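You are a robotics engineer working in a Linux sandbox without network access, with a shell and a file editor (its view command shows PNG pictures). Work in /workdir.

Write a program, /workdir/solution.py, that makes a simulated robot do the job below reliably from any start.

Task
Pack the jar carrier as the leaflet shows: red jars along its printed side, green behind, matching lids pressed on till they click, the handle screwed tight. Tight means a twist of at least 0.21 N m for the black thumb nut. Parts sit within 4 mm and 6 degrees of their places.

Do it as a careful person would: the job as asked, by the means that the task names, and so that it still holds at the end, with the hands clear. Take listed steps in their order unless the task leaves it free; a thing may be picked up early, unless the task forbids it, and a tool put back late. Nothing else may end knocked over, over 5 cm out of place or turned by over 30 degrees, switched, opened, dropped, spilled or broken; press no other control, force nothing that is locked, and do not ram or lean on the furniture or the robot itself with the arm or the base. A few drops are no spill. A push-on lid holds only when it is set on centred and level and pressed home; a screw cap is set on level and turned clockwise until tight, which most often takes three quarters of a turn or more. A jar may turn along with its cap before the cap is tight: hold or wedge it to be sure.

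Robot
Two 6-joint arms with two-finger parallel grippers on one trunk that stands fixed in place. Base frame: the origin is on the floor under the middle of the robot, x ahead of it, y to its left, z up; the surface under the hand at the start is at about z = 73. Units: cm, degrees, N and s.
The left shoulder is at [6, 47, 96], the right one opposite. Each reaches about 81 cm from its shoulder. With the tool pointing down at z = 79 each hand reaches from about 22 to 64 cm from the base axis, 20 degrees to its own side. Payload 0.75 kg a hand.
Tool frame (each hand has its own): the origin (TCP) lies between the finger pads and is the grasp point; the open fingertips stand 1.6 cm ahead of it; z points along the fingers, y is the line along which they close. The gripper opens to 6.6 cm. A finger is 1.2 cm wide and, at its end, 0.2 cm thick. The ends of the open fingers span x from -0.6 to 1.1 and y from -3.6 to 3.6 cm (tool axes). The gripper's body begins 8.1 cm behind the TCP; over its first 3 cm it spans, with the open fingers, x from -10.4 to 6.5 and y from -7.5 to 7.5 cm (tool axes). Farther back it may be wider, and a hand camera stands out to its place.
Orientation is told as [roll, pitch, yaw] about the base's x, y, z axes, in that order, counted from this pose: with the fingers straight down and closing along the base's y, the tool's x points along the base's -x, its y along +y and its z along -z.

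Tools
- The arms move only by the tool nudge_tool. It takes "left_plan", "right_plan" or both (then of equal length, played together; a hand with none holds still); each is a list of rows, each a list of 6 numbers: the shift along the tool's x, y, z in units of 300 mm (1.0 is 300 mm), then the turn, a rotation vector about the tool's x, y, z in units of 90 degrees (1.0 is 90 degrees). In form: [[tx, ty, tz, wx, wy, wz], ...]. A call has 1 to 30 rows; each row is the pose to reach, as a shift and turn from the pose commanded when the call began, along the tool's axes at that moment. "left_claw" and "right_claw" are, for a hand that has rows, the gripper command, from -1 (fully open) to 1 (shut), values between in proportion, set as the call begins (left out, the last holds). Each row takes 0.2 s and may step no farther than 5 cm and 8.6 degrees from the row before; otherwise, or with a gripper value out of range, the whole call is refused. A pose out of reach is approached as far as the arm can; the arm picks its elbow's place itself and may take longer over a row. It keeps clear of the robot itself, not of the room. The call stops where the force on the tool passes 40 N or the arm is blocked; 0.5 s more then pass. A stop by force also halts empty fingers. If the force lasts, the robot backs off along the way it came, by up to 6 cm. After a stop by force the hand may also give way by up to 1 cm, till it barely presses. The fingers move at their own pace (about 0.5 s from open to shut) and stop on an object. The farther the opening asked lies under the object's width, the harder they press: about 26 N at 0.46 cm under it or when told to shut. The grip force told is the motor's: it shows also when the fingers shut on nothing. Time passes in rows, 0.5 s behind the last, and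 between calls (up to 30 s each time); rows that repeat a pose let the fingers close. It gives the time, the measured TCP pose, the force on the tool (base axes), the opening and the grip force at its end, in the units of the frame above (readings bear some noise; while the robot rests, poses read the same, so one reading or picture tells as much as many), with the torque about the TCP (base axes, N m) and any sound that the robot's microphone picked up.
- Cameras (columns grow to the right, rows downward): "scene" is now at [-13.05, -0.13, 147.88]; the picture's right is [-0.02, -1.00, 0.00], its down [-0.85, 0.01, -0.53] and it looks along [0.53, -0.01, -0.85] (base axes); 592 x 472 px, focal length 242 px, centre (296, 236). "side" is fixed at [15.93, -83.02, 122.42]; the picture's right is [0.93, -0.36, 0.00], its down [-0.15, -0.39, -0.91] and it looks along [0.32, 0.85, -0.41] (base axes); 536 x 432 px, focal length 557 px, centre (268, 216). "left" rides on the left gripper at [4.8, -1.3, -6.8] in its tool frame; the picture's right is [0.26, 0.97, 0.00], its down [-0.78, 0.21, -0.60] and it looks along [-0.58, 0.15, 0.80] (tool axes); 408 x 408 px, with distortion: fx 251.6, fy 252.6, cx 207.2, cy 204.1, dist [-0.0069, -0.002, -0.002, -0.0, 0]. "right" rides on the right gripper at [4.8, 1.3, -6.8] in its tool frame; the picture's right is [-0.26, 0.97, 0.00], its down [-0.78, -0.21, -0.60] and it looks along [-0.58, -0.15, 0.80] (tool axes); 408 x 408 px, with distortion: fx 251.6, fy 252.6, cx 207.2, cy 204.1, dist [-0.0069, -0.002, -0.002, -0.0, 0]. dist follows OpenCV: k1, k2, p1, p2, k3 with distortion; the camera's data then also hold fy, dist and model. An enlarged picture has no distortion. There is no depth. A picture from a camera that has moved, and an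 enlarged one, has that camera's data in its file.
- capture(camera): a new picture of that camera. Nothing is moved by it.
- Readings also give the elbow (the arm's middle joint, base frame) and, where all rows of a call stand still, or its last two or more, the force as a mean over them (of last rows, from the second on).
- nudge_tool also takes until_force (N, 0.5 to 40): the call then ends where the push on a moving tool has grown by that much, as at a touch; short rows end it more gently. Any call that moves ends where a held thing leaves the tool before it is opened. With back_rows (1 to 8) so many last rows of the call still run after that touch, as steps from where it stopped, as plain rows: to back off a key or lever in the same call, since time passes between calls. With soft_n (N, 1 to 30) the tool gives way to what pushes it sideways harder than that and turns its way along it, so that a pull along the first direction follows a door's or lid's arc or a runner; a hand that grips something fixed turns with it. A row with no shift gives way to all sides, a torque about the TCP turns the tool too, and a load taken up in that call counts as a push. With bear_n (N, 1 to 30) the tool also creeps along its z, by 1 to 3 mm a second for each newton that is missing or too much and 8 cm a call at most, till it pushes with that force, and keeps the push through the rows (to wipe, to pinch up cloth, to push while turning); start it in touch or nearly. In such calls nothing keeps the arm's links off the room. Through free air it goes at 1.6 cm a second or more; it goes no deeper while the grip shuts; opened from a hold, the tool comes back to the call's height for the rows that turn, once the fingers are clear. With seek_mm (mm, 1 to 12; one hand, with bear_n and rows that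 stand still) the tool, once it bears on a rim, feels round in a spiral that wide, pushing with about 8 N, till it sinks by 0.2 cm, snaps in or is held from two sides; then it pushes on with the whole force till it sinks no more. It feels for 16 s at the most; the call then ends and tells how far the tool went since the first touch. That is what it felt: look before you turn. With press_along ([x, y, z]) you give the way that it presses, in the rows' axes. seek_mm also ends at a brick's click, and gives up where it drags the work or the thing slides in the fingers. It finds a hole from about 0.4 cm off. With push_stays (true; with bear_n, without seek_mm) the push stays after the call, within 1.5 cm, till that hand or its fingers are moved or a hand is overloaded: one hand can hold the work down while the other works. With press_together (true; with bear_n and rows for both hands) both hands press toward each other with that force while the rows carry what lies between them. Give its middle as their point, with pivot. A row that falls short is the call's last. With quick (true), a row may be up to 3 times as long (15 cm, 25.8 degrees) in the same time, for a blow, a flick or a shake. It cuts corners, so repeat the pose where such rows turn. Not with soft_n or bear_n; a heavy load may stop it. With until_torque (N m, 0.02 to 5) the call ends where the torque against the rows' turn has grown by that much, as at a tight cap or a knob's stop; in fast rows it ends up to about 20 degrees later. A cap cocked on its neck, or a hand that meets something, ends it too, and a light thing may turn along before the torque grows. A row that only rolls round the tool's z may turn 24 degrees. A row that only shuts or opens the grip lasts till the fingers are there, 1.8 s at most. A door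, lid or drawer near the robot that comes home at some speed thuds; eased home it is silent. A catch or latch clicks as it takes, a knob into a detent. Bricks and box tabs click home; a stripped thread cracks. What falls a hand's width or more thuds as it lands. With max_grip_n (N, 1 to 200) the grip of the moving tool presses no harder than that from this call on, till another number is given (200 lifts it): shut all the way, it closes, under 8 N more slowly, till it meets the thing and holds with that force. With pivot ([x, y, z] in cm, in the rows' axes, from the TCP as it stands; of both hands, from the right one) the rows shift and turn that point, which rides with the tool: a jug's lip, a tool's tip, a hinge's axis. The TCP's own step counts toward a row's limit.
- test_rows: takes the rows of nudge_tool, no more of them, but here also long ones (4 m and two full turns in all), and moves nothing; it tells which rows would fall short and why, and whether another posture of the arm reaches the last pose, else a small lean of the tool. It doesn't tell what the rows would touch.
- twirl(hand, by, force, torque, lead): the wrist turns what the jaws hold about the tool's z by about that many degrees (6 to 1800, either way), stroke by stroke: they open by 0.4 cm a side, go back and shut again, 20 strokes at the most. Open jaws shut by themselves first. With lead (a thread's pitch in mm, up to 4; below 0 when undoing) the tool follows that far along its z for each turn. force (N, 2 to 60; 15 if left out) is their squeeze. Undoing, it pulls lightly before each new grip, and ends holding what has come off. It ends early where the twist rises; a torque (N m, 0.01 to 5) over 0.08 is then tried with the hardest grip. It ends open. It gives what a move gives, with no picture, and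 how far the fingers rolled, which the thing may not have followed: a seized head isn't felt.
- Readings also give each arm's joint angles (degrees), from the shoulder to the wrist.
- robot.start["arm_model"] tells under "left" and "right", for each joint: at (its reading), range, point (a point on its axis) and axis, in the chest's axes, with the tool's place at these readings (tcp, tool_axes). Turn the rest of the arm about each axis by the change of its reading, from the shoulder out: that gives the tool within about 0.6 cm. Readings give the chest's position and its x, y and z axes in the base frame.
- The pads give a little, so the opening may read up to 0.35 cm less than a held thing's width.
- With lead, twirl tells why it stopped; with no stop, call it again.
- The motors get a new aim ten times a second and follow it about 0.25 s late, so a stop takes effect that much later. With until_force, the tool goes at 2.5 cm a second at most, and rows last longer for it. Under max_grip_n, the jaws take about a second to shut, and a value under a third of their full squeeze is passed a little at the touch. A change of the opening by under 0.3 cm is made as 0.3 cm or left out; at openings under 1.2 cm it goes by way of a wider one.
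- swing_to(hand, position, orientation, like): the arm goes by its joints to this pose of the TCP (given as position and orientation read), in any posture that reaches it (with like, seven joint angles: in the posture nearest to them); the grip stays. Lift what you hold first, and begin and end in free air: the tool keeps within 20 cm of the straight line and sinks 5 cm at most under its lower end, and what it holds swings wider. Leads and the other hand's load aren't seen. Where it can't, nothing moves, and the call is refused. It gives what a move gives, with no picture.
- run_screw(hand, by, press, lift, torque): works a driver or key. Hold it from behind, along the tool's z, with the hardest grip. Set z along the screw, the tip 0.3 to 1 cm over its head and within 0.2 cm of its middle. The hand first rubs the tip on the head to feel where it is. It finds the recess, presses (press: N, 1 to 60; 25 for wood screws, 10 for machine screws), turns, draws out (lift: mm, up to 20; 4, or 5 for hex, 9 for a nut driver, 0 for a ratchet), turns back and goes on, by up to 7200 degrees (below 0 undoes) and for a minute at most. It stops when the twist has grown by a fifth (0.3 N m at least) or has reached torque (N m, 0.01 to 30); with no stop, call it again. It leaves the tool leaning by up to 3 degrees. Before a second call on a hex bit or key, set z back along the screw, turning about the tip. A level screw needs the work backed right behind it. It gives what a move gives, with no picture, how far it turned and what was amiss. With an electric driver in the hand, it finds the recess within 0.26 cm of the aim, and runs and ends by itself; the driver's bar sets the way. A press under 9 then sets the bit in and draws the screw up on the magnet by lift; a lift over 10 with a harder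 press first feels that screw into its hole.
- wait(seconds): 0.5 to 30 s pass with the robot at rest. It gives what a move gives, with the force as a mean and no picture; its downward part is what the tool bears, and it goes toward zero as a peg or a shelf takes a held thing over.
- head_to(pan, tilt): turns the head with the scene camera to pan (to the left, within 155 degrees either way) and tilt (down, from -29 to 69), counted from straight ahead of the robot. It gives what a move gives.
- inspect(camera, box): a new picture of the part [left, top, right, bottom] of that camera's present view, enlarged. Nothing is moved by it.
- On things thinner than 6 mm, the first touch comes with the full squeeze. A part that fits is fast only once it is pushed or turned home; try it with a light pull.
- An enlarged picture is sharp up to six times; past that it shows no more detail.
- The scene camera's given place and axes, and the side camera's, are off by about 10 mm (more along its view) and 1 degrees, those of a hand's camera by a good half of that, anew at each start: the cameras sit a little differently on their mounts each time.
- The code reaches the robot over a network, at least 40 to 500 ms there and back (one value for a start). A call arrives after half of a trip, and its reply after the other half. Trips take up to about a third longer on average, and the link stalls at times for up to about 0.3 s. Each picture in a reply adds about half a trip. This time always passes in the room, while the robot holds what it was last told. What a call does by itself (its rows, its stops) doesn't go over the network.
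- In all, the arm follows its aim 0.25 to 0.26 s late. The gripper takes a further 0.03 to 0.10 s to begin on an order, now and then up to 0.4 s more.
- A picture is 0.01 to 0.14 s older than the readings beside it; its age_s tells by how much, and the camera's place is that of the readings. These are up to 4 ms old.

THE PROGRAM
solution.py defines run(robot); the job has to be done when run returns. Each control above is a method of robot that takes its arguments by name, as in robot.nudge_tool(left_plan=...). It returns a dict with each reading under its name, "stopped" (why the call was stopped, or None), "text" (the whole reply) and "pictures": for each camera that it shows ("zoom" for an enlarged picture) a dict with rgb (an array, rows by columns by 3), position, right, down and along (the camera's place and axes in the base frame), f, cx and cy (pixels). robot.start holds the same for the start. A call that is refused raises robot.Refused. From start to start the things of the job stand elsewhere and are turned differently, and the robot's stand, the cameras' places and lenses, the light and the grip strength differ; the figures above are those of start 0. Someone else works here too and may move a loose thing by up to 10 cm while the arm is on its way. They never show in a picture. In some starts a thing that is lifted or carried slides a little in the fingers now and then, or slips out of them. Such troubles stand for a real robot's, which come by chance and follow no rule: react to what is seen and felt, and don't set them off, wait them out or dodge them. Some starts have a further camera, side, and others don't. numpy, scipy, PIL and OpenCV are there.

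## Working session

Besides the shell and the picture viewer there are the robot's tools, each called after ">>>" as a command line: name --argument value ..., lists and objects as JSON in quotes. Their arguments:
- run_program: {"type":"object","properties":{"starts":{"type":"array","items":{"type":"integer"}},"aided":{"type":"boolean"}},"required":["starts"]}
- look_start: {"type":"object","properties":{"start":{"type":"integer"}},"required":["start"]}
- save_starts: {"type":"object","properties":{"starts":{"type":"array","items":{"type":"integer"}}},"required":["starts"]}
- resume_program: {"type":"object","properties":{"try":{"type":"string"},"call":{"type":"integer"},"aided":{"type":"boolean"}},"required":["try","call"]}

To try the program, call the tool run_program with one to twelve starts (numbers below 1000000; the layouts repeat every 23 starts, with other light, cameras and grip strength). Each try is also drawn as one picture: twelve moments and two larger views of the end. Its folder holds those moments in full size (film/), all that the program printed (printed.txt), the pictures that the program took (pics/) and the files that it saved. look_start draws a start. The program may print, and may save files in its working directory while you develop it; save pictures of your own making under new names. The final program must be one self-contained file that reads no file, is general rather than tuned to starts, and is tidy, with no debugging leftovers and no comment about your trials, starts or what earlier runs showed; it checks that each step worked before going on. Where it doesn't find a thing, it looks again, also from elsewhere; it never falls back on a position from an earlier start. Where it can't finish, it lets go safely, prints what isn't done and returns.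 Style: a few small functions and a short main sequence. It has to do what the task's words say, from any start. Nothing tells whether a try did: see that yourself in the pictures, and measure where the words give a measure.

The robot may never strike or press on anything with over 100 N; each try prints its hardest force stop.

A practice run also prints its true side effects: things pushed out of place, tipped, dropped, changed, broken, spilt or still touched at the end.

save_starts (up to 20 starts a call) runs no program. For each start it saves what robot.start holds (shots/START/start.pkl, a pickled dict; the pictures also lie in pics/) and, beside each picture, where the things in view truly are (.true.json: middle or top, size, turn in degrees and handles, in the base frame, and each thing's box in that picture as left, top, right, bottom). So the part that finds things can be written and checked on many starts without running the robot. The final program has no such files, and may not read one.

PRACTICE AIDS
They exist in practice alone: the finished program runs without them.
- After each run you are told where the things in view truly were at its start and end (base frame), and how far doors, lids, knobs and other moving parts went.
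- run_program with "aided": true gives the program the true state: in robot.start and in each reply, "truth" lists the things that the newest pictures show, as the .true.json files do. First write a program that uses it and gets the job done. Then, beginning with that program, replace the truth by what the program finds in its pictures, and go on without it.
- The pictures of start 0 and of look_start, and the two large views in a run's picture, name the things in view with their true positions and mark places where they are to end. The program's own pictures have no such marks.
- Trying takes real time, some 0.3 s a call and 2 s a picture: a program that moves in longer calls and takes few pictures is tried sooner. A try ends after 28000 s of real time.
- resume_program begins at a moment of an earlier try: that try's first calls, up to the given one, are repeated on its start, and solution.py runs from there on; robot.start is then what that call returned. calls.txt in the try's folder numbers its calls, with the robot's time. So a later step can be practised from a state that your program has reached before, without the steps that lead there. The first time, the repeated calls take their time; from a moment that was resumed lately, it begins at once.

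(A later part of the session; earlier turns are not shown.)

```bash
cd /workdir && wc -l src/*.py dev/* 2>/dev/null; cat src/a_geometry.py src/b_shapes.py
```

```text
   121 src/a_geometry.py
   184 src/b_shapes.py
   296 src/c_vision.py
   396 src/d_world.py
   295 src/e_planning.py
   148 src/f_arm.py
   545 src/g_job.py
    28 dev/base0.py
    37 dev/base1.py
     6 dev/build.sh
    68 dev/calib0.py
    62 dev/calib1.py
    13 dev/errs.py
    70 dev/finger.py
    33 dev/kin0.py
    25 dev/layouts.py
     3 dev/lib.py
    14 dev/mont.py
     5 dev/par.sh
    52 dev/smoke.py
     7 dev/sub.py
    30 dev/t_detect.py
    19 dev/t_ground.py
    15 dev/t_hand.py
    10 dev/t_mount.py
    22 dev/t_plan.py
    23 dev/t_plan0.py
    18 dev/t_room.py
    27 dev/t_sag.py
     9 dev/t_survey.py
    68 dev/tools.py
    93 dev/vis0.py
    38 dev/x_nut.py
    15 dev/x_sysid.py
   120 dev/z_debug.py
  2915 total
"""Packs the jar carrier as its leaflet shows. Lengths are in cm, angles in degrees."""
import contextlib
import functools
import itertools
from collections import namedtuple

import cv2
import numpy as np
from scipy.spatial import ConvexHull
from scipy.spatial.transform import Rotation

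TABLE = 73.0
SIDE = {"left": 1, "right": -1}
OTHER = {"left": "right", "right": "left"}
inv = np.linalg.inv
norm = np.linalg.norm


class Trouble(Exception):
    """Something did not go as planned."""


# ---------------------------------------------------------------- frames

def frame(position=(0, 0, 0), rotation=np.eye(3)):
    pose = np.eye(4)
    pose[:3, 3], pose[:3, :3] = position, rotation
    return pose


def shift(x=0.0, y=0.0, z=0.0):
    return frame((x, y, z))


def turn(axis, angle):
    i, j = {"x": (1, 2), "y": (2, 0), "z": (0, 1)}[axis]
    c, s = np.cos(np.radians(angle)), np.sin(np.radians(angle))
    pose = np.eye(4)
    pose[[i, i, j, j], [i, j, i, j]] = c, -s, s, c
    return pose


def standing(x, y, yaw=0.0, z=TABLE):
    return shift(x, y, z) @ turn("z", yaw)


def yaw_of(pose):
    return np.degrees(np.arctan2(pose[1, 0], pose[0, 0]))


def tilt_of(pose):
    return np.degrees(np.arccos(np.clip(pose[2, 2], -1, 1)))


def twist(vector):
    """The pose for a shift and a rotation vector in radians."""
    return frame(vector[:3], cv2.Rodrigues(np.asarray(vector[3:], float))[0])


def untwist(pose):
    return np.r_[pose[:3, 3], Rotation.from_matrix(pose[:3, :3]).as_rotvec()]


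def adjoint(pose):
    """Carries a small twist from the axes of `pose` into those of its parent."""
    rotation, matrix = pose[:3, :3], np.zeros((6, 6))
    matrix[:3, :3] = matrix[3:, 3:] = rotation
    matrix[:3, 3:] = np.cross(pose[:3, 3], rotation.T).T
    return matrix


def apply(pose, points):
    """Moves points by one pose, or by each of a stack of poses."""
    moved = np.asarray(points) @ np.swapaxes(pose[..., :3, :3], -1, -2)
    return moved + (pose[:3, 3] if pose.ndim == 2 else pose[..., None, :3, 3])


def spread(cm, degrees):
    """The covariance of a small twist with these deviations along and about the axes."""
    return np.diag(np.r_[np.broadcast_to(cm, 3), np.radians(np.broadcast_to(degrees, 3))] ** 2)


# ---------------------------------------------------------------- arm kinematics

UPPER_ARM, FOREARM, WRIST = 30.594, 30.0, 20.0
JOINT_AXES = "zyyxyx"
LINKS = (0, UPPER_ARM, FOREARM, 0, 0, WRIST)
DOWN = turn("y", 180)


def shoulder(hand):
    return np.array([6.0, 47.0 * SIDE[hand], 96.0])


def tool_at(position, orientation):
    return frame(position, Rotation.from_euler("xyz", orientation, degrees=True).as_matrix()) @ DOWN


def joint_frames(hand, joints):
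    """The frame of each joint, and last that of the tool."""
    pose, frames = frame(shoulder(hand)), []
    for axis, angle, link in zip(JOINT_AXES, joints, LINKS):
        frames.append(pose @ turn(axis, angle))
        pose = frames[-1] @ shift(link)
    return frames + [pose @ turn("y", 90)]


def wrist_reach(hand, tool):
    """From the shoulder to the wrist's centre, for one tool pose or a stack of them."""
    return tool[..., :3, 3] - WRIST * tool[..., :3, 2] - shoulder(hand)


def joints_for(hand, tool):
    wrist = wrist_reach(hand, tool)
    length = norm(wrist)
    elbow = np.arccos(np.clip((length ** 2 - UPPER_ARM ** 2 - FOREARM ** 2) / (2 * UPPER_ARM * FOREARM), -1, 1))
    lift = np.arcsin(wrist[2] / length) + np.arctan2(FOREARM * np.sin(elbow), UPPER_ARM + FOREARM * np.cos(elbow))
    arm = np.degrees([np.arctan2(wrist[1], wrist[0]), -lift, elbow])
    rest = turn("y", -arm[1] - arm[2]) @ turn("z", -arm[0]) @ tool @ turn("y", -90)
    return np.r_[arm, Rotation.from_matrix(rest[:3, :3]).as_euler("XYX", degrees=True)]


# ---------------------------------------------------------------- shapes

def ring(radius, z, count, x=0.0, y=0.0):
    """Points round a level circle, each with its tangent."""
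    angle = np.arange(count) * 2 * np.pi / count
    c, s = np.cos(angle), np.sin(angle)
    return np.c_[x + radius * c, y + radius * s, z + 0 * c, -s, c, 0 * c]


def line(start, end, step=0.5):
    """Points along a straight edge, each with its tangent."""
    start, along = np.array(start, float), np.subtract(end, start)
    count = max(2, int(norm(along) / step))
    share = (np.arange(count)[:, None] + 0.5) / count
    return np.c_[start + share * along, np.tile(along / norm(along), (count, 1))]


class Solid:
    """A convex solid. A round one keeps its axis and radius as `tube`."""

    def __init__(self, corners, edges=None, tube=None):
        self.corners, self.edges, self.tube = np.array(corners, float), edges, tube
        self.planes = np.unique(ConvexHull(self.corners).equations.round(5), axis=0)
        self.low, self.high = self.corners.min(0), self.corners.max(0)

    def gaps(self, points):
        """How far the points are from this solid and from the room under it."""
        radius = self.tube[1] if self.tube else 0.0
        aside = np.maximum(self.low + radius - points, points - self.high + radius)[:, :2].clip(0)
        return np.hypot((norm(aside, axis=1) - radius).clip(0), (points[:, 2] - self.high[2]).clip(0))

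    def distances(self, points):
        """How far the points are outside the solid, at the least."""
        return (points @ self.planes[:, :3].T + self.planes[:, 3]).max(-1)

    def hides(self, eye, points):
        height = points @ self.planes[:, :3].T + self.planes[:, 3] + 0.02
        rate = (eye - points) @ self.planes[:, :3].T
        cut = -height / np.where(np.abs(rate) < 1e-9, 1e-9, rate)
        return np.where(rate < -1e-9, cut, 0).max(1).clip(0) < np.where(rate >= -1e-9, cut, 1).min(1).clip(None, 1)


def block(x, y, z):
    corners = np.array(list(itertools.product(x, y, z)), float)
    pairs = [(i, i | bit) for i in range(8) for bit in (1, 2, 4) if not i & bit]
    return Solid(corners, np.vstack([line(corners[i], corners[j]) for i, j in pairs]))


def rod(radius, z, y=0.0, rims=None):
    corners = np.vstack([ring(radius, level, 16, y=y)[:, :3] for level in z])
    edges = [ring(radius, level, int(12 + 12 * radius), y=y) for level in (z if rims is None else rims)]
    return Solid(corners, np.vstack([np.zeros((0, 6))] + edges), (y, radius, *z))


def skin(corners, step):
    """Points about a step apart all over the convex hull of these corners."""
    points = []
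    for triangle in corners[ConvexHull(corners).simplices]:
        count = int(2 * norm(triangle - np.roll(triangle, 1, 0), axis=1).max() / step) + 1
        shares = [(i, j, count - i - j) for i in range(count + 1) for j in range(count + 1 - i)]
        points.append(np.array(shares) @ triangle / count)
    points = np.vstack([corners] + points)
    return points[np.unique(np.floor(points / step), axis=0, return_index=True)[1]]


class Shape:
    """Solids, the edges that they show, and spots on top where their paint is tested."""

    def __init__(self, solids, paint, spots, marks=()):
        self.solids, self.paint, self.spots = solids, paint, np.array(spots, float)[:, :3]
        self.corners = np.vstack([solid.corners for solid in solids])
        self.height = self.corners[:, 2].max()
        self.round = all(solid.tube for solid in solids)
        edges = [s.edges if s.tube else s.edges[self.creased(s.edges)] for s in solids]
        self.edges = np.vstack(edges + list(marks))
        self.skin = np.vstack([self.corners] + [skin(solid.corners, 0.8) for solid in solids])
        self.radius = norm(self.corners[:, :2], axis=1).max()

    def rims(self):
        """The edges of blocks that lie on the whole's convex hull, each with the normals of its two faces,
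        ordered so that the edge's normal in a picture points outward when the first one faces the camera."""
        hull, rims = ConvexHull(self.corners).equations, []
        for solid in (solid for solid in self.solids if not solid.tube):
            for edge in solid.edges[self.creased(solid.edges)]:
                if (hull[:, :3] @ edge[:3] + hull[:, 3]).max() > -0.01:
                    first, second = solid.planes[np.abs(solid.planes @ np.r_[edge[:3], 1]) < 1e-3, :3]
                    rims.append(np.r_[edge[:3], np.cross(first, second), first, second])
        return np.array(rims)

    def creased(self, edges):
        """False where two blocks meet flush."""
        probes = np.array(list(itertools.product((-0.03, 0.03), repeat=3)))
        filled = sum(np.any([s.distances(edges[:, :3] + probe) < 0 for s in self.solids], 0) for probe in probes)
        return filled % 4 != 0

    def outline(self, eye):
        """The edges, with the flanks of round parts as they lie when seen from `eye`."""
        edges = [self.edges]
        for y, radius, low, high in (solid.tube for solid in self.solids if solid.tube):
            toward = np.arctan2(eye[1] - y, eye[0])
            half = np.arccos(radius / max(np.hypot(eye[0], eye[1] - y), radius))
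            for angle in (toward - half, toward + half) if half > 0.2 else ():
                u, v = radius * np.cos(angle), y + radius * np.sin(angle)
                edges.append(line((u, v, low), (u, v, high), 0.35))
        return np.vstack(edges)


FLOOR, WALL_TOP, POST_TOP, STUD_TOP, STUD_Y, STUD_RADIUS = 0.8, 4.5, 11.8, 15.0, 10.55, 0.38
STUD_AXES = np.array([(0, y, z) for y in (-STUD_Y, STUD_Y) for z in np.arange(STUD_TOP - STUD_RADIUS, WALL_TOP, -0.8)])
CELL_X, CELL_Y, DIVIDER_HEIGHT, JAR_TOP, LID_SEAT, HANDLE_TOP = 3.3, 6.6, 3.6, 6.8, 5.75, POST_TOP + 1.6


def carrier_shape():
    solids = [block((-7.15, 7.15), (-11.45, 11.45), (0, FLOOR))]
    for s in (-1, 1):
        solids += [block((6.35 * s, 7.15 * s), (-11.45, 11.45), (FLOOR, WALL_TOP)),
                   block((-6.35, 6.35), (9.65 * s, 11.45 * s), (FLOOR, WALL_TOP)),
                   block((-1.1, 1.1), (9.86 * s, 11.45 * s), (WALL_TOP, POST_TOP)),
                   rod(STUD_RADIUS, (POST_TOP, STUD_TOP), y=STUD_Y * s, rims=())]
    return Shape(solids, "wood", [(x, y, 2) for x in (-6, 0, 6) for y in (-10.5, -5, 0, 5, 10.5)])


def divider_shape(half, notches, notch_z):
    marks = [line((x, y + side, notch_z[0]), (x, y + side, notch_z[1]), 0.3)
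             for x in (-0.25, 0.25) for y in notches for side in (-0.3, 0.3)]
    spots = [(0, y, z) for y in np.linspace(1 - half, half - 1, 6) for z in (2.2, 3.2)]
    return Shape([block((-0.25, 0.25), (-half, half), (0, DIVIDER_HEIGHT))], "wood", spots, marks)


RACK_SLOTS = (-3.5, 0.0, 3.5)
SHAPES = {
    "carrier": carrier_shape(),
    "long divider": divider_shape(9.55, (-CELL_X, CELL_X), (1.8, 3.0)),
    "short divider": divider_shape(6.25, (0,), (0.6, 1.8)),
    "rack": Shape([block((-4.75, 4.75), (-5, 5), (0, 1.4))], "wood",
                  [(x, y, 1.4) for x in (-4, -1.7, 1.7, 4) for y in (-4, 0, 4)]),
    "handle": Shape([block((-1.1, 1.1), (-12, 12), (0, 1.6))], "wood", line((0, -12, 1.3), (0, 12, 1.3), 2),
                    [ring(0.47, 1.6, 14, y=y) for y in (-STUD_Y, STUD_Y)]),
    "jar": Shape([rod(2.5, (0.25, 5.55), rims=(0.25, 1.48, 5.06)), rod(2.21, (5.55, 6.6), rims=()),
                  rod(2.03, (6.6, JAR_TOP), rims=(JAR_TOP,))], "pale", ring(1.4, JAR_TOP, 8)),
    "lid": Shape([rod(2.6, (0, 1.4))], "bright", ring(1.8, 1.4, 8)),
    "nut": Shape([rod(1.47, (0.6, 1.8)), rod(0.9, (0, 0.6), rims=(0,))], "black", ring(0.9, 1.8, 8),
                 [ring(0.36, 1.8, 10)]),
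}
RACKED = [(kind, shift(x, 0, 0.6)) for kind, x in zip(("short divider", "short divider", "long divider"), RACK_SLOTS)]
LABEL = np.vstack([ring(2.5, z, 20)[:, :3] for z in (1.8, 2.5, 3.3, 4.7)])


def filled_rack(dividers):
    """The rack as one shape with the (kind, place) pairs that stand in it."""
    blocks = [block(*(np.sort(apply(place, SHAPES[kind].corners), 0)[[0, -1]].T)) for kind, place in dividers]
    spots = [apply(place, SHAPES[kind].spots[1::2]) for kind, place in dividers] or [SHAPES["rack"].spots]
    return Shape(SHAPES["rack"].solids + blocks, "wood", np.vstack(spots))


TIP, PAD_X = 1.6, 0.15
FINGER = np.array([(0.634, 0, TIP), (0.634, 0.217, TIP), (-0.333, 0.217, TIP), (-0.333, 0, TIP),
                   (2.45, 0.544, -4), (1.768, 2.638, -4), (-1.768, 2.638, -4), (-2.319, 0.544, -4)])


def finger_corners(width, side):
    return (FINGER + (0, width / 2, 0)) * (1, side, 1)


def box_corners(x, y, z):
    return np.array(list(itertools.product(x, y, z)), float)


def gripper_hulls(hand, width):
    """The corners of the gripper's convex parts in the tool's frame, the two fingers first."""
    camera_y = -1.3 * SIDE[hand]
    return [finger_corners(width, -1), finger_corners(width, 1),
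            box_corners((-2.6, 2.8), (-width / 2 - 2.7, -width / 2 - 0.5), (-8.1, -4)),
            box_corners((-2.6, 2.8), (width / 2 + 0.5, width / 2 + 2.7), (-8.1, -4)),
            box_corners((-2.3, 2.3), (-7.6, 7.6), (-11.5, -8.1)),
            box_corners((-3.8, 3.8), (-4, 4), (-11.5, -8.1)),
            box_corners((3.8, 6.6), (camera_y - 1.1, camera_y + 1.1), (-9.4, -6.6)),
            box_corners((-10.5, -2.5), (-2.4, 2.4), (-14, -8.5)),
            box_corners((-3.3, 3.3), (-3.3, 3.3), (-23, -11.5))]


LINK_HULL = box_corners((-4, 33), (-3.7, 3.7), (-3.7, 5))
```

```bash
cd /workdir && cat src/c_vision.py
```

```text
# ---------------------------------------------------------------- what is believed about poses

class Belief:
    """One Gaussian over the small pose errors of all cameras, joints and things."""

    def __init__(self):
        self.mean, self.cov = np.zeros(0), np.zeros((0, 0))

    def new_slot(self):
        self.mean, self.cov = np.pad(self.mean, (0, 6)), np.pad(self.cov, (0, 6))
        return slice(len(self.mean) - 6, len(self.mean))


class Node:
    """A frame that lies at `base` in its parent's frame, give or take an error that is estimated."""

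    def __init__(self, belief, parent, base, doubt):
        self.belief, self.slot = belief, belief.new_slot()
        self.attach(parent, base, doubt)

    def attach(self, parent, base, doubt):
        self.parent, self.base = parent, base
        self.fade(0.0, doubt)

    def put(self, pose, doubt, parent=None):
        self.attach(parent, pose if parent is None else inv(parent.pose) @ pose, doubt)

    def fade(self, keep, doubt):
        """Keeps only that share of what is known of the error, and adds fresh doubt."""
        self.belief.mean[self.slot] *= keep
        self.belief.cov[self.slot] *= keep
        self.belief.cov[:, self.slot] *= keep
        self.belief.cov[self.slot, self.slot] += doubt

    @property
    def local(self):
        return self.base @ twist(self.belief.mean[self.slot])

    @property
    def pose(self):
        return self.local if self.parent is None else self.parent.pose @ self.local

    def chain(self):
        return [self] if self.parent is None else self.parent.chain() + [self]

    def jacobian(self):
        matrix, pose = np.zeros((6, len(self.belief.mean))), np.eye(4)
        for node in self.chain():
            pose = pose @ node.local
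            matrix[:, node.slot] = adjoint(pose)
        return matrix

    def relative_jacobian(self, other):
        """How the errors move this node against the other one, in this node's axes."""
        return adjoint(inv(self.pose)) @ (self.jacobian() - other.jacobian())


IN_HAND = spread((0.25, 0.06, 0.25), (0.8, 4, 0.8))
NUT_IN_HAND = spread((0.25, 0.06, 0.25), (0.5, 1, 0.5))


class Thing(Node):
    """A part of the job. `holder` is the hand that holds it, if one does, `packed` tells that it was put in,
    and `twist` is the greatest twist that it bore."""

    def __init__(self, belief, kind):
        super().__init__(belief, None, np.eye(4), np.zeros((6, 6)))
        self.kind, self.shape = kind, SHAPES[kind]
        self.redness, self.twist, self.lost, self.packed, self.holder = 0.0, 0.0, False, False, None

    @property
    def colour(self):
        return "" if self.kind not in ("jar", "lid") else "red" if self.redness > 0 else "green"

    @property
    def missing(self):
        return self.lost or isinstance(self.parent, Thing) and self.parent.missing

    def __repr__(self):
        return f"{self.colour} {self.kind}".strip()

    def play(self):
        """How the thing may shift unseen, in the fingers or on what it stands on."""
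        if self.holder:
            carry = adjoint(inv(self.local))
            return carry @ (NUT_IN_HAND if self.kind == "nut" else IN_HAND) @ carry.T
        return on_table(0.25, 0 if self.shape.round else 1.2)

    def loosen(self):
        self.fade(1.0, self.play() / 9)

    def hold(self, hand, local):
        self.holder, self.base = hand, local
        self.attach(hand.tool, local, np.zeros((6, 6)))
        self.fade(0.0, self.play() / 4)

    def set_down(self, parent):
        """Takes the thing to be standing level where it is let go."""
        pose, self.holder = self.pose, None
        self.put(standing(*pose[:2, 3], yaw_of(pose), pose[2, 3] if parent else TABLE), self.play(), parent)
        if parent:
            self.fade(1.0, spread((0, 0, 0.15), (1, 1, 0)))


def on_table(cm, degrees):
    return spread((cm, cm, 0.01), (0.02, 0.02, degrees))


# ---------------------------------------------------------------- pictures

def ramp(value, low, high):
    return np.clip((value - low) / (high - low), 0, 1)


def thinned(rows, count):
    return rows[np.linspace(0, len(rows) - 1, min(count, len(rows))).astype(int)]


def camera_pose(picture):
    axes = np.array([picture["right"], picture["down"], picture["along"]]).T
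    return frame(picture["position"], Rotation.from_matrix(axes).as_matrix())


class View:
    """An undistorted picture. `free` is false where the robot or the picture's border is in the way."""

    def __init__(self, picture, camera):
        self.camera, self.f, self.rgb = camera, picture["f"], picture["rgb"]
        self.centre = np.array([picture["cx"], picture["cy"]]) - 0.5
        if "dist" in picture:
            lens, ideal = (np.array([[self.f, 0, self.centre[0]], [0, fy, self.centre[1]], [0, 0, 1]])
                           for fy in (picture["fy"], self.f))
            maps = cv2.initUndistortRectifyMap(lens, np.array(picture["dist"]), None, ideal,
                                               self.rgb.shape[1::-1], cv2.CV_32FC1)
            self.rgb = cv2.remap(self.rgb, *maps, cv2.INTER_CUBIC, borderMode=cv2.BORDER_REPLICATE)
        self.image = np.log(cv2.GaussianBlur(self.rgb.astype(np.float32), (0, 0), 0.6) + 25)
        self.free = np.pad(np.ones(np.subtract(self.rgb.shape[:2], 8), bool), 4)
        self.ridges, self.paints = None, None

    def pixels(self, seen):
        """Projects points that are given in the camera's frame."""
        return self.f * seen[..., :2] / np.maximum(seen[..., 2:], 0.01) + self.centre

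    def project(self, points):
        return self.pixels(apply(inv(self.camera.pose), points))

    def at(self, layer, pixels):
        index = np.rint(pixels).astype(int)
        return layer[index[..., 1].clip(0, layer.shape[0] - 1), index[..., 0].clip(0, layer.shape[1] - 1)]

    def cover(self, hulls, margin):
        """A mask of the convex hulls of these sets of corners, widened by so many cm."""
        mask = np.zeros(self.free.shape, np.uint8)
        for seen in (apply(inv(self.camera.pose), corners) for corners in hulls):
            if seen[:, 2].min() > 1:
                outline = cv2.convexHull(self.pixels(seen).astype(np.int32))
                cv2.fillConvexPoly(mask, outline, 1)
                cv2.polylines(mask, [outline], True, 1, int(2 * margin * self.f / seen[:, 2].max()) + 1)
        return mask > 0

    def trace(self, relative, edges):
        """Edge points in the camera's frame, and the edges' normals in the picture."""
        seen = apply(relative, edges[:, :3])
        along = edges[:, 3:6] @ np.swapaxes(relative[..., :3, :3], -1, -2)
        tangent = along[..., :2] * seen[..., 2:] - seen[..., :2] * along[..., 2:]
        return seen, tangent[..., ::-1] * (-1, 1) / (norm(tangent, axis=-1, keepdims=True) + 1e-9)

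    def nearest_edges(self, pixels, normals, window):
        """How far along each normal the picture shows an edge, and how clearly (0 to 1)."""
        across, along = np.arange(-window - 1.5, window + 1.51, 0.5), np.linspace(-2.5, 2.5, 5)
        strip = (pixels[:, None, None] + normals[:, None, None] * across[:, None, None]
                 + (normals[:, ::-1] * (1, -1))[:, None, None] * along[:, None]).astype(np.float32)
        profile = cv2.remap(self.image, strip.reshape(len(pixels), -1, 2), None, cv2.INTER_LINEAR,
                            borderMode=cv2.BORDER_REPLICATE).reshape(len(pixels), len(across), 5, 3).mean(2)
        slope = norm(profile[:, 2:] - profile[:, :-2], axis=2)
        before, here, after, across = slope[:, :-2], slope[:, 1:-1], slope[:, 2:], across[2:-2]
        peak = (here >= before) & (here > after) & (here > 0.025)
        merit = peak * np.minimum(here, 0.25) * np.exp(-0.85 * (across / window) ** 2)
        best = np.arange(len(pixels)), merit.argmax(1)
        fraction = (before - after)[best] / np.minimum((before - 2 * here + after)[best], -1e-6)
        return across[best[1]] + 0.25 * fraction.clip(-1, 1), peak[best] * np.minimum(here[best] / 0.08, 1)

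    def edge_scores(self, relatives, edges, count=120):
        """How well the edges meet the picture's, for each of many poses in the camera's frame."""
        if self.ridges is None:
            dx, dy = (cv2.Sobel(self.image, cv2.CV_32F, *order) / 8 for order in ((1, 0), (0, 1)))
            total = np.sqrt((dx ** 2 + dy ** 2).sum(2)) + 1e-4
            slopes = (norm(dx * np.cos(a) + dy * np.sin(a), axis=2) for a in np.arange(12) * np.pi / 12)
            layers = ((np.tanh(slope / 0.1) * (slope / total) ** 8).astype(np.float32) for slope in slopes)
            self.ridges = np.dstack([(cv2.GaussianBlur(layer, (0, 0), 2) - cv2.GaussianBlur(layer, (0, 0), 6))
                                     * self.free for layer in layers])
        edges, scores = thinned(edges, count), []
        for chunk in np.array_split(relatives, len(relatives) // 1500 + 1):
            seen, normals = self.trace(chunk, edges)
            index = np.rint(self.pixels(seen)).astype(int).clip(0, np.subtract(self.free.shape[::-1], 1))
            slant = np.rint(np.arctan2(normals[..., 1], normals[..., 0]) * 12 / np.pi).astype(int) % 12
            scores.append(self.ridges[index[..., 1], index[..., 0], slant].mean(1))
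        return np.concatenate(scores)

    def learn_paints(self, bare):
        """Grades every pixel by its colour against the table's, which shows at the pixels `bare`."""
        light = np.log(cv2.GaussianBlur(self.rgb.astype(np.float32), (0, 0), 0.8) + 6)
        red, green, blue = np.moveaxis(light - np.median(self.at(light, bare), axis=0), 2, 0)
        warmth, tint = red - blue, red - green - 0.6 * (green - blue)
        paints = {"red": ramp(red - green, 0.3, 0.5), "warmth": warmth.clip(-0.45, 0.6),
                  "green": ramp(green - red, 0.35, 0.55) * ramp(green - blue, -0.3, -0.15)}
        grey = ramp(-warmth, 0.05, 0.18) * (1 - paints["green"])
        paints.update(bright=paints["red"] + paints["green"], pale=grey * ramp(green, -0.15, 0.15),
                      black=grey * ramp(-green, -0.1, 0.15))
        paints["table"] = (ramp(-np.abs(tint), -0.16, -0.11) * ramp(-np.abs(warmth), -0.6, -0.5)
                           * (1 - ramp(-warmth, 0.1, 0.2) * ramp(green, 0.2, 0.35)))
        self.paints = paints

    def warm_rims(self, relatives, edges, gap):
        """For each pose, the share of the outline that is warmer in hue inside than outside."""
        warmth, scores = cv2.GaussianBlur(self.paints["warmth"], (0, 0), gap / 2), []
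        for chunk in np.array_split(relatives, len(relatives) // 2000 + 1):
            seen, normals = self.trace(chunk, edges)
            facing = [(edges[:, k:k + 3] @ np.swapaxes(chunk[:, :3, :3], 1, 2) * seen).sum(2) < 0 for k in (6, 9)]
            outward = facing[0].astype(int) - facing[1]
            pixels, step = self.pixels(seen), gap * normals * outward[..., None]
            rise = ramp(self.at(warmth, pixels - step) - self.at(warmth, pixels + step), 0.02, 0.09)
            scores.append((rise * self.at(self.free, pixels)).sum(1) / np.abs(outward).sum(1).clip(1))
        return np.concatenate(scores)


class Sight:
    """Edges of one body that a view should show, and how well it does."""

    def __init__(self, view, node, edges, share=1.0):
        self.view, self.node, self.edges, self.share, self.support = view, node, edges, share, 0.0

    def measure(self, pose, window):
        """The normal equations for a small twist of the body, in its own axes."""
        relative = inv(self.view.camera.pose) @ pose
        seen, normals = self.view.trace(relative, self.edges)
        offsets, clearness = self.view.nearest_edges(self.view.pixels(seen), normals, window)
        self.support = np.mean(np.minimum(2 * clearness, 1) * (np.abs(offsets) < 1.0))
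        scale = self.view.f / seen[:, 2:]
        pull = np.c_[normals, -(normals * seen[:, :2]).sum(1) / seen[:, 2]] * scale @ relative[:3, :3]
        rows = np.c_[pull, np.cross(self.edges[:, :3], pull)]
        weighted = rows * (0.8 * clearness / (1 + (offsets / (0.3 * window)) ** 2))[:, None]
        return weighted.T @ rows, weighted.T @ offsets

    def refine(self, pose, doubt, windows=(5, 4, 3, 2, 2)):
        """Fits this body alone, with the camera as it is believed to be."""
        error = np.zeros(6)
        for window in windows:
            matrix, vector = self.measure(pose @ twist(error), window)
            error = np.linalg.solve(np.eye(6) + doubt @ matrix, doubt @ (vector + matrix @ error))
        self.measure(pose @ twist(error), 2)
        return pose @ twist(error)


MODEL_DOUBT = spread(0.015, 0.1)


def fit_sights(belief, sights, prior, windows):
    """Moves the belief's mean to fit all sights at once. Gives the covariance that results."""
    size = len(prior)
    for window in windows:
        total, pull = np.zeros((size, size)), np.zeros(size)
        for sight in sights:
            matrix, vector = sight.measure(sight.node.pose, window)
            moves = sight.node.relative_jacobian(sight.view.camera)
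            soften = moves.T @ inv(np.eye(6) + matrix @ MODEL_DOUBT)
            total += soften @ matrix @ moves
            pull += soften @ vector
        cov = np.linalg.solve(np.eye(size) + belief.cov @ total, belief.cov)
        belief.mean = prior + cov @ (pull + total @ (belief.mean - prior))
    return (cov + cov.T) / 2


def steer(node, other, change):
    """Changes the belief's mean as little as may be, so that `node` makes this twist against `other`."""
    moves = node.relative_jacobian(other)
    gain = node.belief.cov @ moves.T
    node.belief.mean = node.belief.mean + gain @ np.linalg.solve(moves @ gain + spread(0.02, 0.02), change)


def steps(reach, step):
    count = int(reach / step + 0.5)
    return np.arange(-count, count + 1) * step


def twists_from(vectors):
    poses = np.tile(np.eye(4), (len(vectors), 1, 1))
    poses[:, :3, 3], poses[:, :3, :3] = vectors[:, :3], Rotation.from_rotvec(vectors[:, 3:]).as_matrix()
    return poses


def twists(*axes):
    """The poses for all combinations of values along and about the six axes (cm, degrees)."""
    grid = np.stack(np.meshgrid(*axes, indexing="ij"), -1).reshape(-1, 6)
    return twists_from(np.c_[grid[:, :3], np.radians(grid[:, 3:])])
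```

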